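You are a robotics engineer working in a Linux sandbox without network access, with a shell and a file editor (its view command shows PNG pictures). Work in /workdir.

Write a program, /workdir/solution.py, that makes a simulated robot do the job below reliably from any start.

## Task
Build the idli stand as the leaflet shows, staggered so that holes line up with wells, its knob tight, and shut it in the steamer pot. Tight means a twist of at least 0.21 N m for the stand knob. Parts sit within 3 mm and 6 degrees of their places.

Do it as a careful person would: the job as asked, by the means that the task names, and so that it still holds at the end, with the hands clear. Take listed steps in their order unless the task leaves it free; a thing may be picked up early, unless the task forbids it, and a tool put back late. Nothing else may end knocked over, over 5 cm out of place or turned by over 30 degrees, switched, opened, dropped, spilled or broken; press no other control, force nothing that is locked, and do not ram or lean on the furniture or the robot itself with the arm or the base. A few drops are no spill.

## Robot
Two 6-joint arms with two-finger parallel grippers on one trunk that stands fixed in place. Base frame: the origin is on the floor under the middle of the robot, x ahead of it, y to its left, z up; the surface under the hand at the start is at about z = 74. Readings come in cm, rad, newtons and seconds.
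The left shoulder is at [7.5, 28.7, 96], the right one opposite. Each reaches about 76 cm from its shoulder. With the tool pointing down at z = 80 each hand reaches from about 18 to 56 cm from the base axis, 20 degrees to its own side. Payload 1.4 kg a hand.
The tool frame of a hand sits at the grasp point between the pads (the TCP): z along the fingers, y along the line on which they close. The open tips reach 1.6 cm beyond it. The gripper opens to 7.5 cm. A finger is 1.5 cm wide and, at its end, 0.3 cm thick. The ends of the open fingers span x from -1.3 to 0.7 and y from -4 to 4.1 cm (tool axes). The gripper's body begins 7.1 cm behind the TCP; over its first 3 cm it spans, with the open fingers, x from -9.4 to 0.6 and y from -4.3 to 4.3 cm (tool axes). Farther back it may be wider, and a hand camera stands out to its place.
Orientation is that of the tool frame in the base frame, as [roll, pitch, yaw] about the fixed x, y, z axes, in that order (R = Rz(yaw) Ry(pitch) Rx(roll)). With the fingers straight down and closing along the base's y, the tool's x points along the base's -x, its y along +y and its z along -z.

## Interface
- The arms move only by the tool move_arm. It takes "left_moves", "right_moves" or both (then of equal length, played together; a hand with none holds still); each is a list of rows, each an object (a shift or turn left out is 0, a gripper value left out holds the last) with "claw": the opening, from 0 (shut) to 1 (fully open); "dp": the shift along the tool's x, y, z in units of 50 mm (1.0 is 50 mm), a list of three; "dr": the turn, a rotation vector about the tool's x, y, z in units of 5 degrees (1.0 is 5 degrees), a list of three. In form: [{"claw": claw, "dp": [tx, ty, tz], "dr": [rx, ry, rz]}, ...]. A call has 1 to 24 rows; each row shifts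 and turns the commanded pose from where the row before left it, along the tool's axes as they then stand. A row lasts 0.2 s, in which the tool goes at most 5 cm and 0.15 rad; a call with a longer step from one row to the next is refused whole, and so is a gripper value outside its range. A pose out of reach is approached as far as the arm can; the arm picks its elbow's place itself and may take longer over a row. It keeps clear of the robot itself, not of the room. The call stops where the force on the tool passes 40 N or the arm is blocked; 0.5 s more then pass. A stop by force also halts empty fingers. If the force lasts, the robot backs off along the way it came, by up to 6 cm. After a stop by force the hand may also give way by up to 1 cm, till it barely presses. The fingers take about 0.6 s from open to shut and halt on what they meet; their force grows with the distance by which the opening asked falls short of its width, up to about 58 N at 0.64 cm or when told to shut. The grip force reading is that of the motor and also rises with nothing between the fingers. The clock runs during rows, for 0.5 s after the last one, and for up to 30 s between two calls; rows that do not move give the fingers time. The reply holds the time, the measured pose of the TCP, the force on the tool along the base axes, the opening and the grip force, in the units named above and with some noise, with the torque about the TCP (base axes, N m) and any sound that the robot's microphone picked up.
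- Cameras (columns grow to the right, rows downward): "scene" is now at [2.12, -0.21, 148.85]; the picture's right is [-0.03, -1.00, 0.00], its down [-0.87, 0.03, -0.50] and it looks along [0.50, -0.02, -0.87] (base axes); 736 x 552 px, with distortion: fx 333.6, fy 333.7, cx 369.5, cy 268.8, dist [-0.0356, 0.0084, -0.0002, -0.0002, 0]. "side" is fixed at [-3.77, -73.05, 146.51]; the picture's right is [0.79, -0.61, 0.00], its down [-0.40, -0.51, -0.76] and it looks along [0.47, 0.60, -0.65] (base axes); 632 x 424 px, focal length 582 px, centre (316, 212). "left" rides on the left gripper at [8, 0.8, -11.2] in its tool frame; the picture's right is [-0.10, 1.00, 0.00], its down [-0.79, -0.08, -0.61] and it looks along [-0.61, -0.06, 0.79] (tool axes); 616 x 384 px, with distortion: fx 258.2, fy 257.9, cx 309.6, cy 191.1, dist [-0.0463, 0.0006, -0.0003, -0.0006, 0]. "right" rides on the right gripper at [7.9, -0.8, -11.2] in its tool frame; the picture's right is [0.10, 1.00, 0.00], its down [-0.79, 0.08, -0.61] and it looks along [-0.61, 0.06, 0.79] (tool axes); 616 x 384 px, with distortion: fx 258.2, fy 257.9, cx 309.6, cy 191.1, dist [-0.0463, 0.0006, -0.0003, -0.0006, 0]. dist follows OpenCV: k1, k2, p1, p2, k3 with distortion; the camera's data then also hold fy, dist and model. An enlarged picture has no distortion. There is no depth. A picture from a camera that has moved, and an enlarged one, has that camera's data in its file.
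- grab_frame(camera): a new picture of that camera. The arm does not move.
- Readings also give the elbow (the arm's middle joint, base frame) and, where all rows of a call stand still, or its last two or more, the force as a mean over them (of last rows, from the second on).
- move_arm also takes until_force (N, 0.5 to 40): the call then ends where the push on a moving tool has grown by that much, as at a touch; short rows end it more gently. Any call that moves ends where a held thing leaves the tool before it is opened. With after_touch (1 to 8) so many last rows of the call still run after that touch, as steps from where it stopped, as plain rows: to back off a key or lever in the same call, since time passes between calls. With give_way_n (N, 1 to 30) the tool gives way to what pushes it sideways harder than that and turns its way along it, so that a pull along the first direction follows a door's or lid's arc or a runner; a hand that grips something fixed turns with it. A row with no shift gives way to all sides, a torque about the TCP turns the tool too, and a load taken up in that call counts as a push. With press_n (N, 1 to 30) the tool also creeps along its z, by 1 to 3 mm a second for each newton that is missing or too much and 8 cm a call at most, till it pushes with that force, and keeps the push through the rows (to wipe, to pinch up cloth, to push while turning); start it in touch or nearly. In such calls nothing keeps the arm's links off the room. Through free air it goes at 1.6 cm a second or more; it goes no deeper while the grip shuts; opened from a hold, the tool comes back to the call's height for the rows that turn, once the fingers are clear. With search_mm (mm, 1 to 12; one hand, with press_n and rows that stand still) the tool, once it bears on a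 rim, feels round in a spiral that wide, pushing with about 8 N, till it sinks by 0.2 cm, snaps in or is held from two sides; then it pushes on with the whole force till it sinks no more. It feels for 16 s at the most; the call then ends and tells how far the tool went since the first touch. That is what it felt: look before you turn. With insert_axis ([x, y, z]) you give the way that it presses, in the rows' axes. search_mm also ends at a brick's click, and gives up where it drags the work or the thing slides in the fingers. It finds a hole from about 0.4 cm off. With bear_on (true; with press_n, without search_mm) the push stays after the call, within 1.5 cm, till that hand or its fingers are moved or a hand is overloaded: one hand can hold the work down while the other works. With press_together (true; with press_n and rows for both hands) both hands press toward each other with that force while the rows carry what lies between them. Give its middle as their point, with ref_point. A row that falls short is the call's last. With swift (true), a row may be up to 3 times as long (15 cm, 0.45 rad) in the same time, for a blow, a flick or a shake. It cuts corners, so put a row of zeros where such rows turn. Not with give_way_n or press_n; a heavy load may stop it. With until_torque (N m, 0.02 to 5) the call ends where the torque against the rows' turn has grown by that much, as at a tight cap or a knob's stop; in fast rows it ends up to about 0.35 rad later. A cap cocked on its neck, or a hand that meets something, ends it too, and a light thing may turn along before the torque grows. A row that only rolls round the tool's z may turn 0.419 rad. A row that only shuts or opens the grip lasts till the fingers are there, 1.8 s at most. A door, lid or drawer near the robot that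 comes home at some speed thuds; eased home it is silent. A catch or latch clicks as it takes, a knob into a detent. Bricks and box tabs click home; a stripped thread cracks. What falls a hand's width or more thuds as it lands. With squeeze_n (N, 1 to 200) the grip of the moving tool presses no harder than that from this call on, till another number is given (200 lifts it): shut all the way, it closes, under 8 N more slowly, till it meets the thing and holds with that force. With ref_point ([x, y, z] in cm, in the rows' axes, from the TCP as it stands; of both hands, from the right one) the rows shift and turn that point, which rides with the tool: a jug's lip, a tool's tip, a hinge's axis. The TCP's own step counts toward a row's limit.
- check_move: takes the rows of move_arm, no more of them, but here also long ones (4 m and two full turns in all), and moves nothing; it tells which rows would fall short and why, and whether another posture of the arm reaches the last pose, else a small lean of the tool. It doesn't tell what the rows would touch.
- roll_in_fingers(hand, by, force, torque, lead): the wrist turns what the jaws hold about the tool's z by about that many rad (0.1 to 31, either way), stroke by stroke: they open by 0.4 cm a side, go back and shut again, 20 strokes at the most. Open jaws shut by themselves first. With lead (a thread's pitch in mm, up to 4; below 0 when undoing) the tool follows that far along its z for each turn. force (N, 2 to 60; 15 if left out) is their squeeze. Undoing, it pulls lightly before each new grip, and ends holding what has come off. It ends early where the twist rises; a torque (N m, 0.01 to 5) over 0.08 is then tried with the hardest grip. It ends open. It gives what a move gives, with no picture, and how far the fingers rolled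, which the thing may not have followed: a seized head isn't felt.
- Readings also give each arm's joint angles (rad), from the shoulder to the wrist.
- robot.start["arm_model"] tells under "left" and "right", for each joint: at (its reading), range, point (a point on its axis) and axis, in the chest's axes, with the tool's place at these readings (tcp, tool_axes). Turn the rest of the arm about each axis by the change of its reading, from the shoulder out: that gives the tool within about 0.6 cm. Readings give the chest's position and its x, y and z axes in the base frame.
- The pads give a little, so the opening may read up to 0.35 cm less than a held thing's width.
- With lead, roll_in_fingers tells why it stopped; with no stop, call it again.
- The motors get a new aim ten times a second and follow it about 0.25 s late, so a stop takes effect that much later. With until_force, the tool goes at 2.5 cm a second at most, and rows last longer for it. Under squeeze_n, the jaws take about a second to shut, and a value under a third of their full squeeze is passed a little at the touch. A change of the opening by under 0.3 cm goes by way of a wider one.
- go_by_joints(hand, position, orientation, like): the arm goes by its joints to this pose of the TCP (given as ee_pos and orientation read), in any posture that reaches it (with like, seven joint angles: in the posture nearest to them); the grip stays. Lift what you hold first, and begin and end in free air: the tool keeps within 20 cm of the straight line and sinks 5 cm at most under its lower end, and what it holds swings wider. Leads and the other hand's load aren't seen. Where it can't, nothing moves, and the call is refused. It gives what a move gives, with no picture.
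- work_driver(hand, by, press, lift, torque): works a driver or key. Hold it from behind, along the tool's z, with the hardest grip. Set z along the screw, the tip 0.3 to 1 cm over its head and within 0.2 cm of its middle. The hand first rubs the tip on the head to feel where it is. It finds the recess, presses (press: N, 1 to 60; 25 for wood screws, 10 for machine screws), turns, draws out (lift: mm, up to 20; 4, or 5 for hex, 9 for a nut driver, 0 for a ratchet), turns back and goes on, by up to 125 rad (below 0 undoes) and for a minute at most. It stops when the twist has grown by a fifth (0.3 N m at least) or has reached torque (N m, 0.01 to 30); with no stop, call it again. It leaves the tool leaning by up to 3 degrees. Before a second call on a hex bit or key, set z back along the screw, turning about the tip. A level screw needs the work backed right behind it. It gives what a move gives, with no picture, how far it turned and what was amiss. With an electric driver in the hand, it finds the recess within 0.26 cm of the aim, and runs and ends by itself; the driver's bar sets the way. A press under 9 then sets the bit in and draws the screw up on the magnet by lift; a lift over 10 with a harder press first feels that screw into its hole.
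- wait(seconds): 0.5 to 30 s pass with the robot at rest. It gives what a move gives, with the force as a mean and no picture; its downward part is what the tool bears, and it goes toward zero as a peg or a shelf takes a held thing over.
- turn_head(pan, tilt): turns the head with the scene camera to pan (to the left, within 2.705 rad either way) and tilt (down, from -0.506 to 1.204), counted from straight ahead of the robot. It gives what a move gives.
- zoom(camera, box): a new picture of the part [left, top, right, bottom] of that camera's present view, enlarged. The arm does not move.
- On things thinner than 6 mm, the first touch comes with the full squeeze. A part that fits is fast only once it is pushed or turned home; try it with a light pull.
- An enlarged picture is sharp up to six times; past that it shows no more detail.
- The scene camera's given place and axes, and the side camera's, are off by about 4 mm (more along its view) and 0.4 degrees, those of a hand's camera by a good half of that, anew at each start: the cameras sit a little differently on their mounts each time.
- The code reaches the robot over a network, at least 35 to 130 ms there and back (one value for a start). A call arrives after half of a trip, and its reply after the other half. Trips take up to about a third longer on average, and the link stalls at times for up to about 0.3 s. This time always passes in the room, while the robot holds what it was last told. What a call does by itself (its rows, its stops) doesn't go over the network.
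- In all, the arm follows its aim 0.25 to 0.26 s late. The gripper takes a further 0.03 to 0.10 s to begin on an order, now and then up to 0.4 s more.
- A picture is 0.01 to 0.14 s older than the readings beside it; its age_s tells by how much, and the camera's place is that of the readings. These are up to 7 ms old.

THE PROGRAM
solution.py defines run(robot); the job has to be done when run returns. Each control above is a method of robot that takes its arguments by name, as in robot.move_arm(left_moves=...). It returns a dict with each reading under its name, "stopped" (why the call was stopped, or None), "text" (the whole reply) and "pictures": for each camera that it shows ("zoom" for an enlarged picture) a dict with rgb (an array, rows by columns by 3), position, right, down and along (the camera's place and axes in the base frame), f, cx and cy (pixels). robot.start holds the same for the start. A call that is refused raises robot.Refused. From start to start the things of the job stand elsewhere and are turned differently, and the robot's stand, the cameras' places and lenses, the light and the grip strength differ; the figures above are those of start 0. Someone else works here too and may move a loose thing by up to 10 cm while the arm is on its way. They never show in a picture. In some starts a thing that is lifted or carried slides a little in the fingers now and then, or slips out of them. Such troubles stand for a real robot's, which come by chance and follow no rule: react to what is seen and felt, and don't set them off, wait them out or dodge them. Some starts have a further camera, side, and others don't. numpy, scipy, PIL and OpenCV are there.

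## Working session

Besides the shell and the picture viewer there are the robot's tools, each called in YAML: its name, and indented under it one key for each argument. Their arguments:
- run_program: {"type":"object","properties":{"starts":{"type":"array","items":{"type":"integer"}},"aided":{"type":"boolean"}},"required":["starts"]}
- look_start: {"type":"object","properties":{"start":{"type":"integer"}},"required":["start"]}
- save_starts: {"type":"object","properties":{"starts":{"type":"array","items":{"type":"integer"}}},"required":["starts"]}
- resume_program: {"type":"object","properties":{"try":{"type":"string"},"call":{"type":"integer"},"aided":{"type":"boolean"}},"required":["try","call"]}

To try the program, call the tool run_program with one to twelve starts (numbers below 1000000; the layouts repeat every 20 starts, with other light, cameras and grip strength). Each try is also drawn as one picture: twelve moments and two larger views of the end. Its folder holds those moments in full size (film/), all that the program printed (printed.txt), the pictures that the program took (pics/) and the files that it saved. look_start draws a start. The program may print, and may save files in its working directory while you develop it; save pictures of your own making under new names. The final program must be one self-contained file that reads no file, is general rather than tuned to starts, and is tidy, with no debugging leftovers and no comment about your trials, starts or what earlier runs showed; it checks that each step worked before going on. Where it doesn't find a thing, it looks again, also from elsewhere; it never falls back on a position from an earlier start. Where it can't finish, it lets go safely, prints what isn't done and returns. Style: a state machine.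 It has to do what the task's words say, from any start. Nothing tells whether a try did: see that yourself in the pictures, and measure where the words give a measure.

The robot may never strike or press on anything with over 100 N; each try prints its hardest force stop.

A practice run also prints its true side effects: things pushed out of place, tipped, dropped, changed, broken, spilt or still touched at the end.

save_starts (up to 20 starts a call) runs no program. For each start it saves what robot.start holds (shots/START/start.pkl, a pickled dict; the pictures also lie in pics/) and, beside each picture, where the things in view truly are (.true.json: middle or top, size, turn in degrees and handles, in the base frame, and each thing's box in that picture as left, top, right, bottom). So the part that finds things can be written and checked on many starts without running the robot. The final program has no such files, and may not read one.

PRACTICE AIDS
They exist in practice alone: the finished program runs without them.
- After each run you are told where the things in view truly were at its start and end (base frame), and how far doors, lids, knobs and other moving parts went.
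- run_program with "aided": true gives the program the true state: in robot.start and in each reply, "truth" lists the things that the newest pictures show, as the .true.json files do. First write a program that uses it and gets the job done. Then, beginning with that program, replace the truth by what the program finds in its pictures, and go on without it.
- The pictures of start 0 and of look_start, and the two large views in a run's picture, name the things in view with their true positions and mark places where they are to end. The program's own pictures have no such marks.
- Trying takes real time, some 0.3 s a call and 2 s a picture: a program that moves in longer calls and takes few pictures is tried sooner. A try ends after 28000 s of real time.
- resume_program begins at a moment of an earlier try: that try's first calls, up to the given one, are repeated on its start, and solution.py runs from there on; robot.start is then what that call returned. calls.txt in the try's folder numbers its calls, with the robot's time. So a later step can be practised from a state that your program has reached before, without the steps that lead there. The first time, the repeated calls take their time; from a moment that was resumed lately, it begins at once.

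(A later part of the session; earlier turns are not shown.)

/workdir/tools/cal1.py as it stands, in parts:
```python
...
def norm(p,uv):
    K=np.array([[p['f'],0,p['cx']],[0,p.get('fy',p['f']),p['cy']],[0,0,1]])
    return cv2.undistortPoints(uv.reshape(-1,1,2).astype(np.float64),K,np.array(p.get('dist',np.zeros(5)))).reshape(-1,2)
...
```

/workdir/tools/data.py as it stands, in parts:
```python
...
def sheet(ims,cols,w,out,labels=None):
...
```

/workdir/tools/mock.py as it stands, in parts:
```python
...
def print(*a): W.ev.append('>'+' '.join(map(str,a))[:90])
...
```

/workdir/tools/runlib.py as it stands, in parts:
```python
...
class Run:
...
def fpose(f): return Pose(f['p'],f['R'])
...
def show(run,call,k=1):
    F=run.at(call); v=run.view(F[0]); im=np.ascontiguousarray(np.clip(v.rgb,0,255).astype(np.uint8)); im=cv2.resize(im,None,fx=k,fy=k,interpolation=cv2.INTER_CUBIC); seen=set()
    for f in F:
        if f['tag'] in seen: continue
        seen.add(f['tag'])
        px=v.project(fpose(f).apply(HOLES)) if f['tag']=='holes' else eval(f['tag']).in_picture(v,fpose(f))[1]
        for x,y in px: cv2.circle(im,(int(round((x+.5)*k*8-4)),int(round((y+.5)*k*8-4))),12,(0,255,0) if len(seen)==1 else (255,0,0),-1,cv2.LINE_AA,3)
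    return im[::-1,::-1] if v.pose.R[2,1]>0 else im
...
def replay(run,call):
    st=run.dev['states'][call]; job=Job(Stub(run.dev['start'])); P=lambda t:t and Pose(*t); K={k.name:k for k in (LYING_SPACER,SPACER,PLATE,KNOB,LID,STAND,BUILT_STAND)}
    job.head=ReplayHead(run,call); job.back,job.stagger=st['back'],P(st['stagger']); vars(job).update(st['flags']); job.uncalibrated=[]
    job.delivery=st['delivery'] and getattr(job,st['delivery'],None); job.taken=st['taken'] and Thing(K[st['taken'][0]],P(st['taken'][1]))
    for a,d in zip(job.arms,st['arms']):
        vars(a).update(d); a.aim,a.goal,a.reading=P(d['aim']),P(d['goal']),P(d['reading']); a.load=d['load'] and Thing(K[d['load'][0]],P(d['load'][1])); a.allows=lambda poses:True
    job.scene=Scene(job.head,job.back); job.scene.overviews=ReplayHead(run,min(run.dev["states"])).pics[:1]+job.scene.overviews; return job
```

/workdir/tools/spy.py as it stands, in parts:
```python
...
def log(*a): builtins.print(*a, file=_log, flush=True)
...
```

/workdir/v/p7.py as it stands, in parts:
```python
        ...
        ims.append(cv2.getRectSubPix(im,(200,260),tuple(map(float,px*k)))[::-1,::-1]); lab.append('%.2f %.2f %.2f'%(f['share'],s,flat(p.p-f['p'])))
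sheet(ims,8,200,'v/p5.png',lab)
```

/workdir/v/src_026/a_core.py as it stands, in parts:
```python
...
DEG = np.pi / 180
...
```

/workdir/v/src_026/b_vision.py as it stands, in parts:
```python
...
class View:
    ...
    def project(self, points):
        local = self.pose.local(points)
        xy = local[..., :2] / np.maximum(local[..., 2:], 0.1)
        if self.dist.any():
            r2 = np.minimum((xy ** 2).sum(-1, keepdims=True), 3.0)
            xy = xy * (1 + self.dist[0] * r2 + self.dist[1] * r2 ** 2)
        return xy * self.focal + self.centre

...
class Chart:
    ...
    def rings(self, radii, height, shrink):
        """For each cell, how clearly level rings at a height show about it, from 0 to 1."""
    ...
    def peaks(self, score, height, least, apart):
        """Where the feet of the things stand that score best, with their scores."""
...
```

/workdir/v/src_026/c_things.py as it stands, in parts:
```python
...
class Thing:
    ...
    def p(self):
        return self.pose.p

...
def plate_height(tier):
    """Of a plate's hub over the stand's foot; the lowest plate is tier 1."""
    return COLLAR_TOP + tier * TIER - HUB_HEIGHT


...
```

```bash
cd /workdir && cat > v/p9.py <<'E'
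exec(open('/workdir/tools/runlib.py').read())
R=Run('026_start157'); print(list(R.dev['states'])); print(R.n)
for f in R.fits:
    if 838<f['call']<862 or 1112<f['call']<1158: print(f['call'],f['tag'],f['p'].round(2),round(f['share'],2),round(fpose(f).lean/DEG,1))
E
python3 v/p9.py | awk 'NR<3 || $4+0>0' | head -70 | cut -c1-200
```

```text
[86, 121, 143, 234, 286, 332, 381, 432, 479, 558, 596, 639, 744, 782, 828, 920, 1007, 1097, 1138, 1166, 1203, 1231, 1272, 1302, 1336]
(819, 819)
839 KNOB.outline [ 17.06 -68.24  74.2 ] 0.0 0.0
841 KNOB.outline [22.44 11.19 74.2 ] 0.0 0.0
842 KNOB.outline [20.45 34.57 74.2 ] 0.43 0.0
843 KNOB.outline [17.23 47.35 74.2 ] 0.27 0.0
844 KNOB.outline [30.55  2.68 74.2 ] 0.37 0.0
845 LYING_SPACER.outline [62.58 33.27 74.96] 0.32 0.0
842 LYING_SPACER.outline [25.61 44.05 74.96] 0.35 0.0
846 LYING_SPACER.outline [62.5   1.82 74.96] 0.32 0.0
847 LYING_SPACER.outline [ 38.58 -35.4   74.96] 0.38 0.0
844 LYING_SPACER.outline [31.    2.38 74.96] 0.39 0.1
848 LYING_SPACER.outline [32.07 33.82 74.96] 0.36 0.0
849 LYING_SPACER.outline [ 31.56 -35.43  74.96] 0.38 0.0
843 LYING_SPACER.outline [16.58 49.4  74.96] 0.32 0.0
850 LYING_SPACER.outline [ 38.87 -21.15  74.96] 0.3 0.0
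851 PLATE.outline [20.33 12.66 81.43] 0.18 55.3
852 PLATE.outline [ 21.33 -36.31  80.23] 0.23 56.4
853 PLATE.outline [ 21.23 -19.52  80.95] 0.18 57.7
854 PLATE.outline [21.47 30.97 80.79] 0.14 55.7
855 PLATE.outline [ 34.42 -26.83  76.37] 0.15 27.1
856 PLATE.outline [20.81  5.5  82.65] 0.21 55.9
857 PLATE.outline [ 55.26 -60.53  79.46] 0.08 36.7
859 PLATE.outline [61.66  8.63 77.95] 0.43 46.2
860 PLATE.outline [ 25.48 -26.59  80.81] 0.18 55.9
861 PLATE.outline [26.    5.16 79.99] 0.18 56.7
1118 NEAR_RIM[POT] [ 55.44 -37.04  73.99] 0.97 0.0
1118 LID.outline [ 55.3  -36.53  93.19] 0.67 0.3
1118 LID.outline [ 55.31 -36.53  93.19] 0.67 0.4
1121 NEAR_RIM[POT] [ 55.45 -37.03  73.99] 0.94 0.0
1121 LID.outline [ 55.39 -37.08  93.2 ] 0.73 0.1
1121 LID.outline [ 55.38 -37.07  93.2 ] 0.73 0.1
1125 LID.outline [ 55.31 -37.06  90.22] 0.59 0.9
1125 LID.outline [ 54.93 -36.74  90.58] 0.73 1.3
1131 LID.outline [ 55.38 -36.97  90.13] 0.7 0.2
1131 LID.outline [ 55.4  -36.98  90.11] 0.71 0.1
1143 POT.outline [ 55.81 -37.48  73.99] 0.36 0.3
1143 LID.outline [ 55.74 -37.52  88.92] 0.49 2.3
1144 KNOB.outline [22.73 25.55 74.2 ] 0.37 0.0
1143 KNOB.outline [ 57.13 -33.61  74.2 ] 0.37 0.0
1145 KNOB.outline [ 23.08 -44.72  74.2 ] 0.3 0.0
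1146 KNOB.outline [ 17.06 -68.04  74.2 ] 0.0 0.0
1147 KNOB.outline [22.19 11.09 74.2 ] 0.27 0.0
1148 KNOB.outline [20.45 34.57 74.2 ] 0.37 0.0
1145 KNOB.outline [ 22.74 -41.93  74.2 ] 0.37 0.0
1143 KNOB.outline [ 55.76 -35.77  74.2 ] 0.37 0.0
1150 KNOB.outline [17.22 47.36 74.2 ] 0.33 0.0
1144 LYING_SPACER.outline [20.16 33.11 74.96] 0.49 0.0
1144 LYING_SPACER.outline [20.09 24.83 74.96] 0.46 0.0
1151 LYING_SPACER.outline [62.52 33.24 74.96] 0.38 0.0
1148 LYING_SPACER.outline [25.61 44.05 74.96] 0.35 0.0
1152 LYING_SPACER.outline [62.45  1.26 74.96] 0.46 0.1
1153 LYING_SPACER.outline [ 38.58 -35.41  74.96] 0.36 0.0
1154 LYING_SPACER.outline [31.05  2.32 74.96] 0.36 0.0
1143 LYING_SPACER.outline [ 58.86 -34.31  74.96] 0.34 0.0
1145 LYING_SPACER.outline [ 23.61 -42.03  74.96] 0.42 0.0
1155 LYING_SPACER.outline [32.09 33.82 74.96] 0.36 0.0
1144 LYING_SPACER.outline [23.11 21.91 74.96] 0.51 0.0
1143 LYING_SPACER.outline [ 55.34 -37.61  74.96] 0.47 0.0
1156 LYING_SPACER.outline [ 31.59 -35.42  74.96] 0.35 0.0
1140 ? [ 23.  -60.   89.8] 0.0 18.0
1140 ? [ 28.1  -49.27  89.34] 0.24 13.8
1140 ? [ 27.   -41.48  92.43] 0.22 20.5
1140 ? [ 25.14 -36.68  90.99] 0.54 12.6
1140 ? [ 23.62 -23.56  91.17] 0.41 20.4
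1140 ? [ 24.33 -23.49  89.92] 0.5 19.8
1141 ? [28.02  9.09 90.02] 0.33 11.1
1142 ? [26.28  9.43 89.76] 0.35 26.6
1142 ? [24.51 17.83 90.98] 0.31 10.8
1142 ? [27.31 26.92 89.9 ] 0.19 20.5
```

```bash
cd /workdir && cat > v/p9.py <<'E'
exec(open('/workdir/tools/runlib.py').read())
R=Run('026_start157')
for f in R.fits:
    if 828<f['call']<839: print(f['call'],f['tag'],f['p'].round(2),round(f['share'],2),round(fpose(f).lean/DEG,1))
ims=[show(R,c) for c in (833,1131,1143,1121)]
sheet(ims,2,800,'v/p5.png')
j=replay(R,828); sc=j.scene
for h in plate_height(np.arange(4)+1)+0.1:
    print(h,[(round(float(s),2),p[:2].round(1)) for s,p in sc.chart.peaks(sc.chart.rings([7.55],h,2),h,0.3,4.5)[:3]])
E
python3 v/p9.py | cut -c1-200
```

```text
833 POT.outline [ 55.41 -37.    73.99] 0.89 0.1
833 LID.outline [ 55.05 -36.65  88.91] 0.66 1.5
833 PLATE.outline [ 55.15 -36.76  88.38] 0.54 2.0
834 PLATE.outline [ 32.2  -43.44  89.74] 0.2 3.5
835 PLATE.outline [ 33.77 -46.81  84.86] 0.12 2.0
835 PLATE.outline [ 34.17 -48.91  81.84] 0.12 1.7
835 PLATE.outline [ 36.62 -50.68  77.16] 0.11 2.8
836 LID.outline [ 39.74 -53.51  73.92] 0.96 0.2
836 LID.handle [ 39.77 -53.52  73.91] 0.88 0.2
834 KNOB.outline [ 31.62 -49.22  74.2 ] 0.4 0.0
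837 KNOB.outline [22.78 25.53 74.2 ] 0.4 0.0
838 KNOB.outline [ 23.21 -44.77  74.2 ] 0.0 0.0
838 KNOB.outline [ 22.77 -42.05  74.2 ] 0.3 0.0
837 LYING_SPACER.outline [20.4  33.02 74.96] 0.3 0.0
837 LYING_SPACER.outline [20.09 24.82 74.96] 0.47 0.0
838 LYING_SPACER.outline [ 23.62 -42.19  74.96] 0.43 0.0
837 LYING_SPACER.outline [23.1  21.94 74.96] 0.36 0.0
830 ? [ 26.71 -60.78  80.34] 0.32 49.0
830 ? [ 26.43 -51.44  79.85] 0.26 52.9
830 ? [ 21.05 -43.14  80.63] 0.42 56.5
830 ? [ 20.74 -35.54  81.52] 0.58 56.0
830 ? [ 25.06 -26.3   81.23] 0.5 54.5
831 ? [ 20.9  -19.84  80.9 ] 0.58 56.0
831 ? [ 21.15 -13.04  80.02] 0.47 55.1
831 ? [21.01 -2.16 80.09] 0.53 55.3
832 ? [20.62  5.77 81.32] 0.55 55.8
832 ? [20.95 13.09 80.16] 0.61 55.4
832 ? [25.8  20.37 80.16] 0.4 54.1
832 ? [21.04 31.2  79.5 ] 0.58 55.8
832 ? [20.4  31.11 81.52] 0.52 64.9
832 ? [25.97 41.38 79.54] 0.45 47.6
830 ? [ 26.59 -56.48  80.1 ] 0.32 56.3
830 ? [ 36.36 -51.03  78.52] 0.74 22.0
830 ? [ 34.38 -46.43  83.77] 0.9 75.3
830 ? [ 33.09 -32.59  80.15] 0.34 42.8
830 ? [ 34.56 -27.47  76.18] 0.58 26.9
831 ? [ 25.69 -24.01  80.27] 0.4 56.4
831 ? [ 31.3  -12.33  78.55] 0.29 41.7
831 ? [31.03 -3.11 81.18] 0.27 62.9
831 ? [26.26  4.42 79.22] 0.5 59.2
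832 ? [25.89 11.63 79.47] 0.4 50.4
832 ? [26.53 20.54 78.83] 0.48 51.8
832 ? [25.99 24.19 79.74] 0.45 57.0
832 ? [31.9  39.12 77.81] 0.39 28.0
832 ? [31.6  40.29 75.65] 0.31 19.6
830 ? [ 38.97 -60.65  78.91] 0.45 36.4
830 ? [ 37.55 -51.88  77.57] 0.82 11.8
830 ? [ 34.59 -45.76  84.6 ] 0.76 78.2
830 ? [ 42.06 -35.66  80.1 ] 0.44 51.7
830 ? [ 34.86 -27.75  75.68] 0.55 23.2
831 ? [ 42.92 -23.25  78.34] 0.44 32.2
831 ? [ 33.74 -13.93  78.53] 0.21 33.4
831 ? [37.8  -1.91 80.75] 0.29 69.5
831 ? [35.73  1.82 80.76] 0.31 83.0
831 ? [34.81  8.15 76.26] 0.26 24.3
832 ? [33.72 23.3  81.35] 0.24 64.4
832 ? [36.52 29.08 77.54] 0.26 29.5
832 ? [39.5  39.3  77.29] 0.44 24.5
832 ? [39.87 40.2  75.64] 0.4 18.7
830 ? [ 48.09 -61.28  77.65] 0.48 26.5
830 ? [ 42.8  -54.37  72.39] 0.55 9.4
830 ? [ 44.9  -41.69  80.5 ] 0.5 45.9
830 ? [ 47.09 -34.85  78.55] 0.45 29.2
830 ? [ 43.74 -25.48  77.09] 0.32 31.2
831 ? [ 43.9  -23.25  77.9 ] 0.35 30.3
831 ? [52.36 -7.18 81.13] 0.37 66.1
831 ? [49.93 -2.42 82.37] 0.34 67.1
831 ? [49.35  3.91 81.29] 0.32 67.4
831 ? [50.2   7.59 80.49] 0.31 50.1
832 ? [50.75 23.96 80.73] 0.21 60.0
832 ? [50.44 31.65 80.53] 0.47 61.8
832 ? [48.16 39.93 76.04] 0.47 18.3
832 ? [48.19 39.94 76.  ] 0.48 18.2
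830 ? [ 55.45 -59.58  78.69] 0.55 36.4
830 ? [ 57.57 -57.89  79.21] 0.44 46.1
830 ? [ 59.98 -44.24  78.53] 0.5 25.6
830 ? [ 54.57 -35.15  74.16] 0.5 8.2
830 ? [ 58.07 -31.34  78.03] 0.37 27.5
831 ? [ 60.04 -21.37  79.4 ] 0.32 33.0
831 ? [ 59.68 -11.93  79.53] 0.34 31.8
831 ? [55.78 -6.08 77.79] 0.35 23.5
831 ? [61.73  8.05 77.28] 0.53 45.8
831 ? [59.7   8.37 78.83] 0.4 41.5
832 ? [59.98 24.33 78.6 ] 0.37 41.1
832 ? [56.3  26.97 75.39] 0.23 6.9
832 ? [56.23 38.92 77.73] 0.48 26.2
832 ? [55.34 40.2  75.54] 0.39 21.3
830 ? [ 64.96 -63.34  75.73] 0.4 17.6
830 ? [ 66.01 -48.8   74.53] 0.56 12.2
830 ? [ 63.92 -44.26  76.61] 0.58 12.1
830 ? [ 63.3  -39.7   77.72] 0.48 19.5
830 ? [ 61.38 -25.44  78.78] 0.32 37.6
830 ? [ 67.15 -21.59  78.66] 0.37 34.6
831 ? [ 66.89 -14.01  78.99] 0.37 24.4
831 ? [67.16 -4.2  78.4 ] 0.5 25.5
831 ? [65.32  8.44 78.57] 0.34 26.5
831 ? [65.84 11.72 77.52] 0.4 23.9
831 ? [63.73 15.06 79.39] 0.48 34.4
832 ? [66.84 25.37 77.81] 0.39 23.1
832 ? [63.78 39.14 76.94] 0.39 17.0
832 ? [58.32 39.83 76.11] 0.32 19.8
834 PLATE.outline [ 36.72 -50.45  79.58] 0.11 14.2
833 PLATE.outline [ 63.73 -43.76  77.44] 0.25 14.7
833 PLATE.outline [ 64.2  -47.62  76.05] 0.17 12.7
834 PLATE.outline [ 43.42 -54.25  72.3 ] 0.08 10.1
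3.7000000000000006 [(0.52, array([ 36.3, -50.9])), (0.41, array([ 62.9, -46.2])), (0.4, array([ 52.8, -34.2]))]
6.999999999999999 [(0.58, array([ 35.3, -49.3])), (0.44, array([ 30.6, -25.9])), (0.4, array([ 60.5, -40.3]))]
10.299999999999997 [(0.59, array([ 33.8, -46.6])), (0.51, array([ 59.1, -39.7])), (0.45, array([ 28.8, -24.9]))]
13.599999999999998 [(0.79, array([ 56. , -37.2])), (0.77, array([ 33.4, -44.3])), (0.47, array([79.3, 31.6]))]
```

View /workdir/v/p5.png

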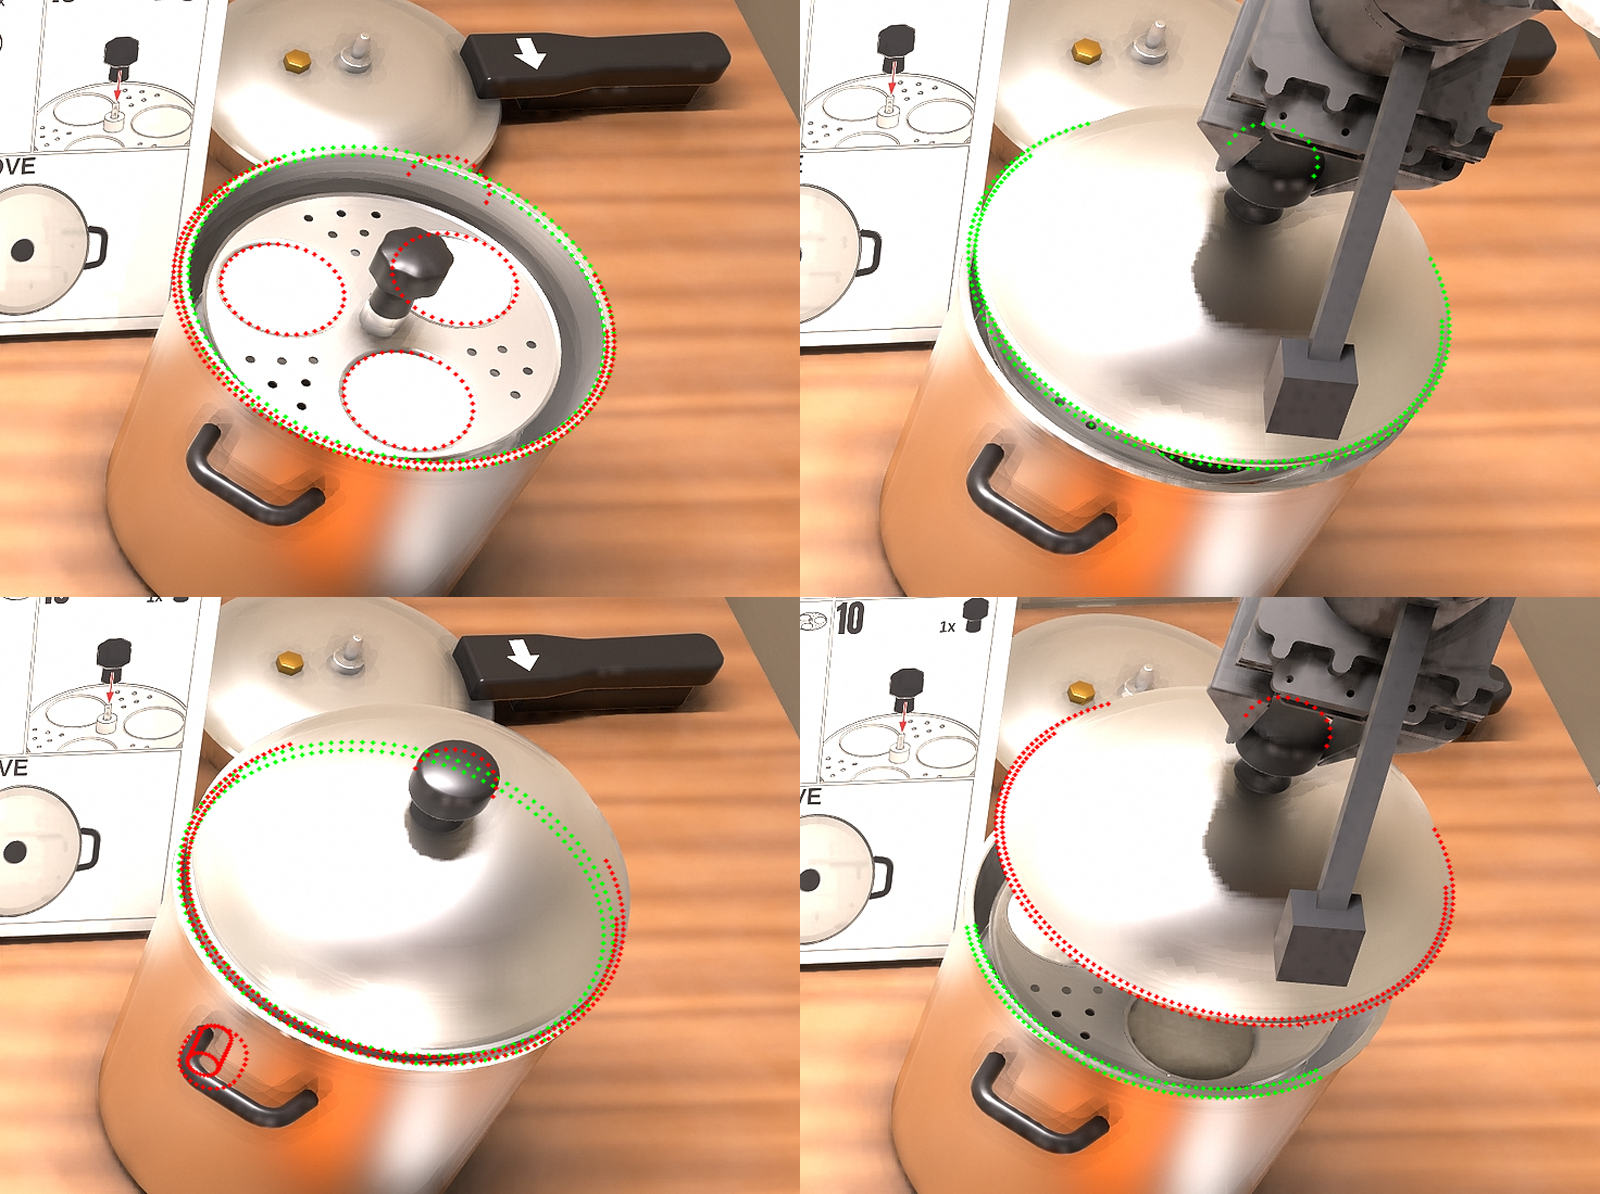

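```bash
cd /workdir && cat > v/p9.py <<'E'
exec(open('/workdir/tools/runlib.py').read())
R=Run('026_start156')
cs=[f['call'] for f in R.fits if f['tag']=='SPACER.handle' and f['call']>230]
print([(f['call'],round(f['share'],2)) for f in R.fits if f['tag']=='SPACER.handle' and f['call']>230])
ims=[show(R,c) for c in cs[:4]]
R=Run('026_start157'); j=replay(R,479); v=j.scene.chart.views[2]; p=v.project(np.array([32.3,-11.8,75])); ims.append(cv2.getRectSubPix(v.rgb,(160,100),tuple(map(float,p))))
for f in R.fits:
    if 479<f['call']<500 and f['tag']=='SPACER.outline': print(f['call'],f['p'].round(1),round(f['share'],2))
ims.append(show(R,740))
sheet(ims,2,700,'v/p5.png')
E
python3 v/p9.py | cut -c1-200; grep "== \|  ! \|-> " runs/026_start148/log.txt | cut -c1-200 | sed -n 1,60p | grep -v "== look\|== thread\|== pick"
```

```text
[(234, np.float64(0.3)), (255, np.float64(0.3)), (275, np.float64(0.16)), (296, np.float64(0.25)), (317, np.float64(0.29)), (338, np.float64(0.19)), (358, np.float64(0.38)), (378, np.float64(0.35))]
490 [ 28.3 -18.7  74.2] 0.39
490 [ 30.8 -11.5  74.2] 0.55
== begin call 0 t 0 real 0 cpu 1
== calibrate call 33 t 10 real 72 cpu 5
== calibrate call 49 t 46 real 123 cpu 7
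    spacer [50.08 -9.83 74.2 ] right [48.49 24.58 75.3  -0.   47.03] -> thread
    plate [44.34 12.02 75.4 ] left [ 42.38 -25.14  75.8  -14.99  46.84] -> thread
  ! 126 move_arm stopped in row 9 (left hand): the held thing left the tool; the commanded pose is now the measured one ['stopped in row 9 (left hand): the held thing left the tool; the commanded pose
== recover call 126 t 138 real 326 cpu 17 the plate has slipped out of the fingers
    plate [44.38 12.14 75.4 ] left [ 42.36 -24.99  75.8  -29.98  46.91] -> thread
    spacer [ 23.44 -14.15  74.2 ] left [ 47.5  -68.46  75.3  -14.99  47.  ] -> thread
    plate [44.63 30.14 75.38] left [38.56  0.17 75.78 15.03 39.99] -> thread
    spacer [ 25.4  -30.93  74.2 ] right [19.38 -3.24 75.3  75.46 32.99] -> thread
    plate [26.25 12.32 75.38] right [46.53 64.42 75.78  0.   16.12] -> thread
  ! 340 check_move None ["right hand would fall short: row 15 (row 15: the arm would meet the robot's body; short by 0.3 cm and 0.0 rad; no clear posture reaches the last pose from here; it does with 
    spacer [20.14 -8.48 74.19] left [ 41.01 -69.86  75.29 -59.97  47.02] -> thread
  ! 346 move_arm None ["left hand out of reach, approached as far as the arm can: row 1 (row 1: the arm would meet the robot's body; short by 0.5 cm and 0.0 rad)"]
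== recover call 346 t 377 real 861 cpu 40 the left arm was stopped: out of reach
  ! 362 check_move None ["right hand would fall short: row 15 (row 15: the arm would meet the robot's body; short by 0.3 cm and 0.0 rad; no clear posture reaches the last pose from here; it does with 
  ! 363 check_move None ["left hand would fall short: row 15 (row 15: the arm would meet the robot's body; short by 0.8 cm and 0.0 rad; no clear posture reaches the last pose from here; it does with t
  ! 364 check_move None ["right hand would fall short: row 16 (row 16: the arm would meet the robot's body; short by 1.5 cm and 0.0 rad; no clear posture reaches the last pose from here; it does with 
  ! 365 check_move None ["left hand would fall short: row 15 (row 15: the arm would meet the robot's body; short by 0.8 cm and 0.0 rad; no clear posture reaches the last pose from here; it does with t
  ! 366 check_move None ["right hand would fall short: row 15 (row 15: the arm would meet the robot's body; short by 0.3 cm and 0.0 rad; no clear posture reaches the last pose from here; it does with 
  ! 367 check_move None ["right hand would fall short: row 16 (row 16: the arm would meet the robot's body; short by 1.5 cm and 0.0 rad; no clear posture reaches the last pose from here; it does with 
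    lid [ 28.67 -45.53  73.88] right [ 27.05 -34.22  79.89 -15.2    5.59] -> set_aside
== set_aside call 386 t 409 real 949 cpu 46
  ! 408 check_move None ["left hand would fall short: row 15 (row 15: the arm would meet the robot's body; short by 0.8 cm and 0.0 rad; no clear posture reaches the last pose from here; it does with t
  ! 409 check_move None ["right hand would fall short: row 15 (row 15: the arm would meet the robot's body; short by 3.2 cm and 0.0 rad; no clear posture reaches the last pose from here; it does with 
  ! 410 check_move None ["right hand would fall short: row 16 (row 16: the arm would meet the robot's body; short by 3.0 cm and 0.0 rad; no clear posture reaches the last pose from here; it does with 
  ! 411 check_move None ["left hand would fall short: row 15 (row 15: the arm would meet the robot's body; short by 0.8 cm and 0.0 rad; no clear posture reaches the last pose from here; it does with t
  ! 412 check_move None ["right hand would fall short: row 15 (row 15: the arm would meet the robot's body; short by 3.2 cm and 0.0 rad; no clear posture reaches the last pose from here; it does with 
  ! 413 check_move None ["right hand would fall short: row 16 (row 16: the arm would meet the robot's body; short by 3.0 cm and 0.0 rad; no clear posture reaches the last pose from here; it does with 
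== search call 413 t 423 real 1009 cpu 50
== recover call 463 t 487 real 1122 cpu 55 the next part can't be found or reached
```

View /workdir/v/p5.png

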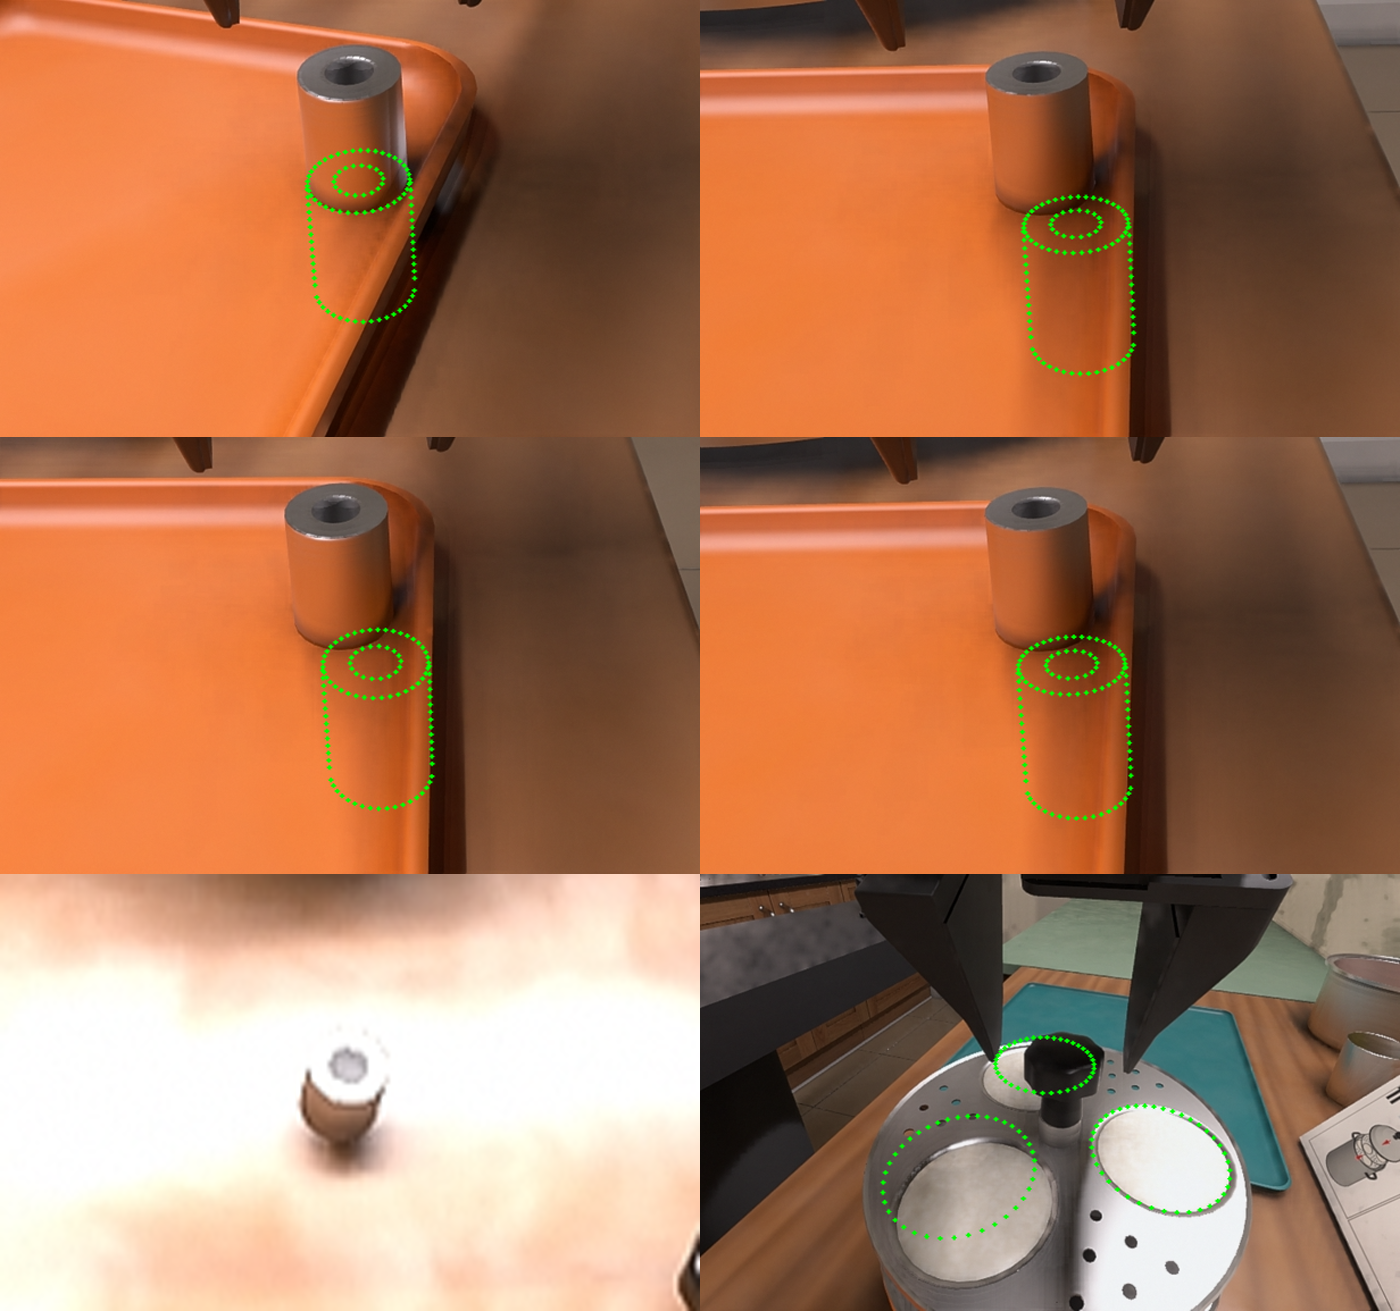

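```bash
cd /workdir && grep "cal \|sight\|  rod\|-> " runs/026_start156/log.txt | cut -c1-190 | head -42; sed -n '/^def calibration_views/,$p' src/e_plan.py; cat > v/q1.py <<'E'
import re,glob,numpy as np
np.set_printoptions(precision=2,suppress=True,linewidth=200)
rows=[]
for f in sorted(glob.glob('runs/02[23456]*/log.txt')):
    L=open(f).read().split('\n')
    for i,l in enumerate(L):
        if l.startswith('== pick'):
            m=re.match(r'    (.*?) \[(.*?)\] (left|right) \[(.*?)\]',L[i+1])
            for k in L[i+2:i+6]:
                s=re.match(r'    sight .*? \[(.*?)\] off \[(.*?)\]',k)
                if s: rows.append((np.linalg.norm(np.array(s.group(2).split(),float)),f.split('/')[1],m.group(1),m.group(3),np.array(m.group(4).split(),float).round(),np.array(s.group(2).split(),float)))
rows.sort(key=lambda r:-r[0]); print(len(rows),np.percentile([r[0] for r in rows],[50,90,97]))
for r in rows[:24]: print(*r[1:])
E
python3 v/q1.py
```

```text
    cal left [0.04] 
    cal left [2.14 3.87] 
    cal left [2.35 3.27 2.36] 
    cal left [2.75 3.3  2.47 0.94] 
    cal left [3.08 3.4  2.65 0.67 1.19] 
    cal left [2.81 4.31 3.25 0.74 1.27 2.58] [ 0.62 -0.42  0.48  3.35  0.27  1.3   1.3  -0.48 -0.49  0.01 -0.17 -0.31  0.07 -0.44  0.04 -0.09  0.44  0.47  0.32]
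    cal left [3.16 3.77 3.32 0.67 1.02 2.72 0.86] [ 0.61 -0.4   0.49  3.49  0.31  1.27  1.33 -0.48 -0.49  0.02 -0.16 -0.29  0.05 -0.52  0.04 -0.1   0.4   0.39  0.35]
    cal left [3.16 3.77 3.32 0.67 1.02 2.72 0.86] [ 0.61 -0.4   0.49  3.49  0.31  1.27  1.33 -0.48 -0.49  0.02 -0.16 -0.29  0.05 -0.52  0.04 -0.1   0.4   0.39  0.35]
    cal right [0.08] 
    cal right [0.33 0.32] 
    cal right [0.4  0.85 1.46] 
    cal right [0.37 0.84 1.52 0.19] 
    cal right [0.37 0.76 1.55 0.26 0.41] 
    cal right [0.48 0.77 1.25 0.63 0.55 1.08] [-0.06 -0.68 -0.08 -2.66 -1.33  1.63 -1.1  -0.49 -0.29  0.47  0.14 -0.32 -0.19  0.12 -0.03  0.27  0.32  0.35 -0.32]
    cal right [0.66 0.76 1.41 0.56 0.26 1.44 1.07] [-0.07 -0.63 -0.08 -2.67 -1.3   1.63 -1.13 -0.52 -0.3   0.46  0.13 -0.31 -0.2   0.14 -0.02  0.29  0.26  0.34 -0.2 ]
    cal right [0.66 0.76 1.41 0.56 0.26 1.44 1.07] [-0.07 -0.63 -0.08 -2.67 -1.3   1.63 -1.13 -0.52 -0.3   0.46  0.13 -0.31 -0.2   0.14 -0.02  0.29  0.26  0.34 -0.2 ]
    spacer [39.81 -2.46 74.2 ] left [ 46.91 -43.82  75.3    0.    47.02] -> thread
    sight spacer [39.88 -2.84 74.51] off [ 0.07 -0.37  0.3 ] 
    rod [55.33  0.67 90.56] off [0.2  0.11 0.26] [ 57.28 -30.85  93.61  -0.07  47.11] 
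    plate [52.79 40.56 75.44] left [48.01 12.71 75.84  0.   46.9 ] -> thread
    sight plate [52.67 40.53 75.33] off [-0.12 -0.03 -0.11] 
    rod [55.14  0.57 90.3 ] off [ 0.  0. -0.] [ 57.29 -31.    93.94 -14.9   46.47] 
    rod [55.14  0.57 90.3 ] off [ 0.  0. -0.] [ 57.28 -30.98  93.94 -14.36  47.21] 
    rod [55.14  0.57 90.3 ] off [ 0.  0. -0.] [ 57.32 -30.73  93.94 -14.49  47.59] 
    spacer [41.06  2.89 74.2 ] left [ 44.36 -37.7   75.3    0.    47.  ] -> thread
    sight spacer [41.15  2.63 74.33] off [ 0.09 -0.26  0.13] 
    rod [55.03  0.98 90.58] off [0.19 0.1  0.28] [ 56.92 -30.79  93.54  -0.01  47.18] 
    rod [54.98  0.97 90.59] off [0.14 0.09 0.29] [ 56.9  -30.64  93.54  -0.16  46.69] 
    plate [53.22 22.53 75.34] left [47.76 -9.01 75.74 15.02 39.92] -> thread
    sight plate [53.13 22.47 75.4 ] off [-0.09 -0.05  0.05] 
    rod [54.84  0.89 90.3 ] off [ 0.  0. -0.] [ 56.89 -30.84  93.98 -11.96  39.97] 
    rod [54.84  0.89 90.3 ] off [ 0.  0. -0.] [ 57.   -30.82  93.98 -11.98  41.05] 
    rod [54.84  0.89 90.3 ] off [ 0.  0. -0.] [ 57.03 -30.51  93.98 -11.99  41.15] 
    rod [54.84  0.89 90.3 ] off [ 0.  0. -0.] [ 56.99 -30.55  93.98 -12.02  41.11] 
    spacer [ 30.24 -18.69  74.2 ] left [ 54.24 -63.52  75.3   -0.    32.98] -> thread
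    spacer [ 30.24 -18.69  74.2 ] left [ 54.34 -63.5   75.3  -15.02  39.99] -> thread
    spacer [ 30.23 -18.7   74.2 ] left [ 54.24 -63.48  75.3  -15.04  32.99] -> thread
    spacer [ 30.24 -18.69  74.2 ] left [ 54.34 -63.5   75.3  -15.02  39.99] -> thread
    spacer [ 30.24 -18.69  74.2 ] left [ 54.43 -63.52  75.3   -0.    46.98] -> thread
    spacer [ 30.24 -18.69  74.2 ] left [ 54.24 -63.47  75.3  -15.04  32.99] -> thread
    spacer [ 30.24 -18.69  74.2 ] left [ 54.33 -63.52  75.3   -0.    39.98] -> thread
    spacer [ 30.24 -18.69  74.2 ] left [ 54.42 -63.54  75.3  -44.98  47.  ] -> thread
def calibration_views(arm, scene):
    """Seven postures, as unlike as can be, from which a hand's camera sees the plates; with the point to look at."""
    middles, room, balls = np.array([plate.p for plate in scene.plates]), scene.room(), hand_balls(FULL_OPENING)
    views, postures = [], []
    for x, y, swing, tilt in itertools.product(range(24, 57, 8), range(-12, 45, 8), (-30, 0, 30), (0, 20, 40)):
        point = np.array([x, y, 95.0])
        pose = Pose(point, hand_axes(bearing(middles.mean(0) - point) + swing * DEG, tilt * DEG))
        local = (pose @ arm.eye).local(middles)
        across, down = local[:, :2].T / np.maximum(local[:, 2], 0.1)
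        in_view = (np.abs(across) < 1) & (down > -0.65) & (down < -0.2)
        if (in_view.sum() >= 2 and flat(point - arm.base) > 26 and abs(stance(arm, pose)[3]) < 1.6
                and arm.margin(pose) > 0.3 and room.clearance(arm, pose, balls) > 4):
            views.append((pose, middles[in_view].mean(0)))
            postures.append(arm.joints_for(pose) * [2, 2, 1, 1, 2, 1])
    if len(views) < 7:
        raise Trouble(f"the {arm.side} hand's camera can't be brought to see the plates")
    postures = np.array(postures)
    chosen = [np.argmin(np.linalg.norm(postures - postures.mean(0), axis=1))]
    while len(chosen) < 7:
        chosen.append(np.argmax(np.linalg.norm(postures[:, None] - postures[chosen], axis=2).min(1)))
    return [views[k] for k in sorted(chosen, key=lambda k: postures[k, 5])]


def lookouts(arm, room):
    """Poses from which a hand's camera looks down on its half of the table, as steeply as the arm can."""
    inward, balls = -np.sign(arm.base[1]), hand_balls(FULL_OPENING)
    for reach, direction in [(50, 45), (48, 20), (46, -25), (30, -20), (30, 10), (34, 45)]:
        poses = (pose_at(arm, reach, inward * direction * DEG, 98, 0, tilt) for tilt in TILTS)
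        yield from itertools.islice((pose for pose in poses if room.cost(arm, [pose], balls) < 1), 1)


539 [0.34 0.59 0.73]
026_start157 lid right [49. -8. 96. -0. 45.] [ 0.87 -1.02 -1.11]
024_start115 knob right [44. 60. 76. 15. 47.] [ 1.06  0.29 -1.32]
022_start76 spacer left [ 54. -63.  75.  -0.  33.] [-0.24 -0.39  1.18]
025_start136 spacer left [ 54. -63.  75.  -0.  33.] [-0.08 -0.56  1.06]
023_start88 spacer left [ 64. -73.  75. -15.  47.] [-0.65 -0.12  0.93]
024_start113 lying spacer right [25. 30. 74. 30. 33.] [-0.96 -0.57 -0.13]
026_start157 lid right [50. -8. 95. -0. 42.] [ 0.48 -0.84 -0.09]
022_start63 knob left [ 41. -42.  76.  30.  47.] [ 0.41  0.83 -0.22]
024_start133 stand right [47. 26. 89.  0. 71.] [ 0.65  0.52 -0.45]
026_start155 lid right [38. -9. 96.  0. 33.] [ 0.24 -0.63 -0.63]
026_start173 spacer right [ 34. -32.  75.  -0.  33.] [-0.58 -0.4  -0.34]
024_start119 spacer right [ 26. -40.  75. -30.  25.] [-0.41 -0.61 -0.25]
026_start173 lid right [ 52. -30.  80.   0.  33.] [-0.72 -0.2  -0.18]
024_start113 lying spacer right [ 37. -22.  74.  65.  40.] [-0.1  -0.67 -0.33]
025_start121 knob left [ 63. -76.  76. -15.  47.] [-0.15 -0.48  0.56]
023_start91 lid right [ 30. -42.  80. -30.  25.] [-0.5  -0.52 -0.16]
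026_start148 plate left [ 42. -25.  76. -30.  47.] [-0.71  0.07  0.16]
026_start159 spacer right [ 26. -39.  75. -30.  25.] [-0.49 -0.5  -0.13]
025_start120 lid right [49.  4. 95. -0. 34.] [ 0.23 -0.57 -0.35]
025_start132 lid right [50. 15. 94. -0. 40.] [-0.07  0.56  0.42]
024_start119 lid right [ 41. -33.  80.   0.  25.] [-0.5  -0.46 -0.18]
025_start123 lid right [43. -6. 81.  0. 61.] [ 0.14 -0.42 -0.53]
026_start173 lying spacer right [  38.  -21.   75. -115.  -32.] [-0.47 -0.25 -0.42]
026_start157 built stand right [49. -9. 91.  0. 46.] [ 0.43  0.41 -0.32]
```

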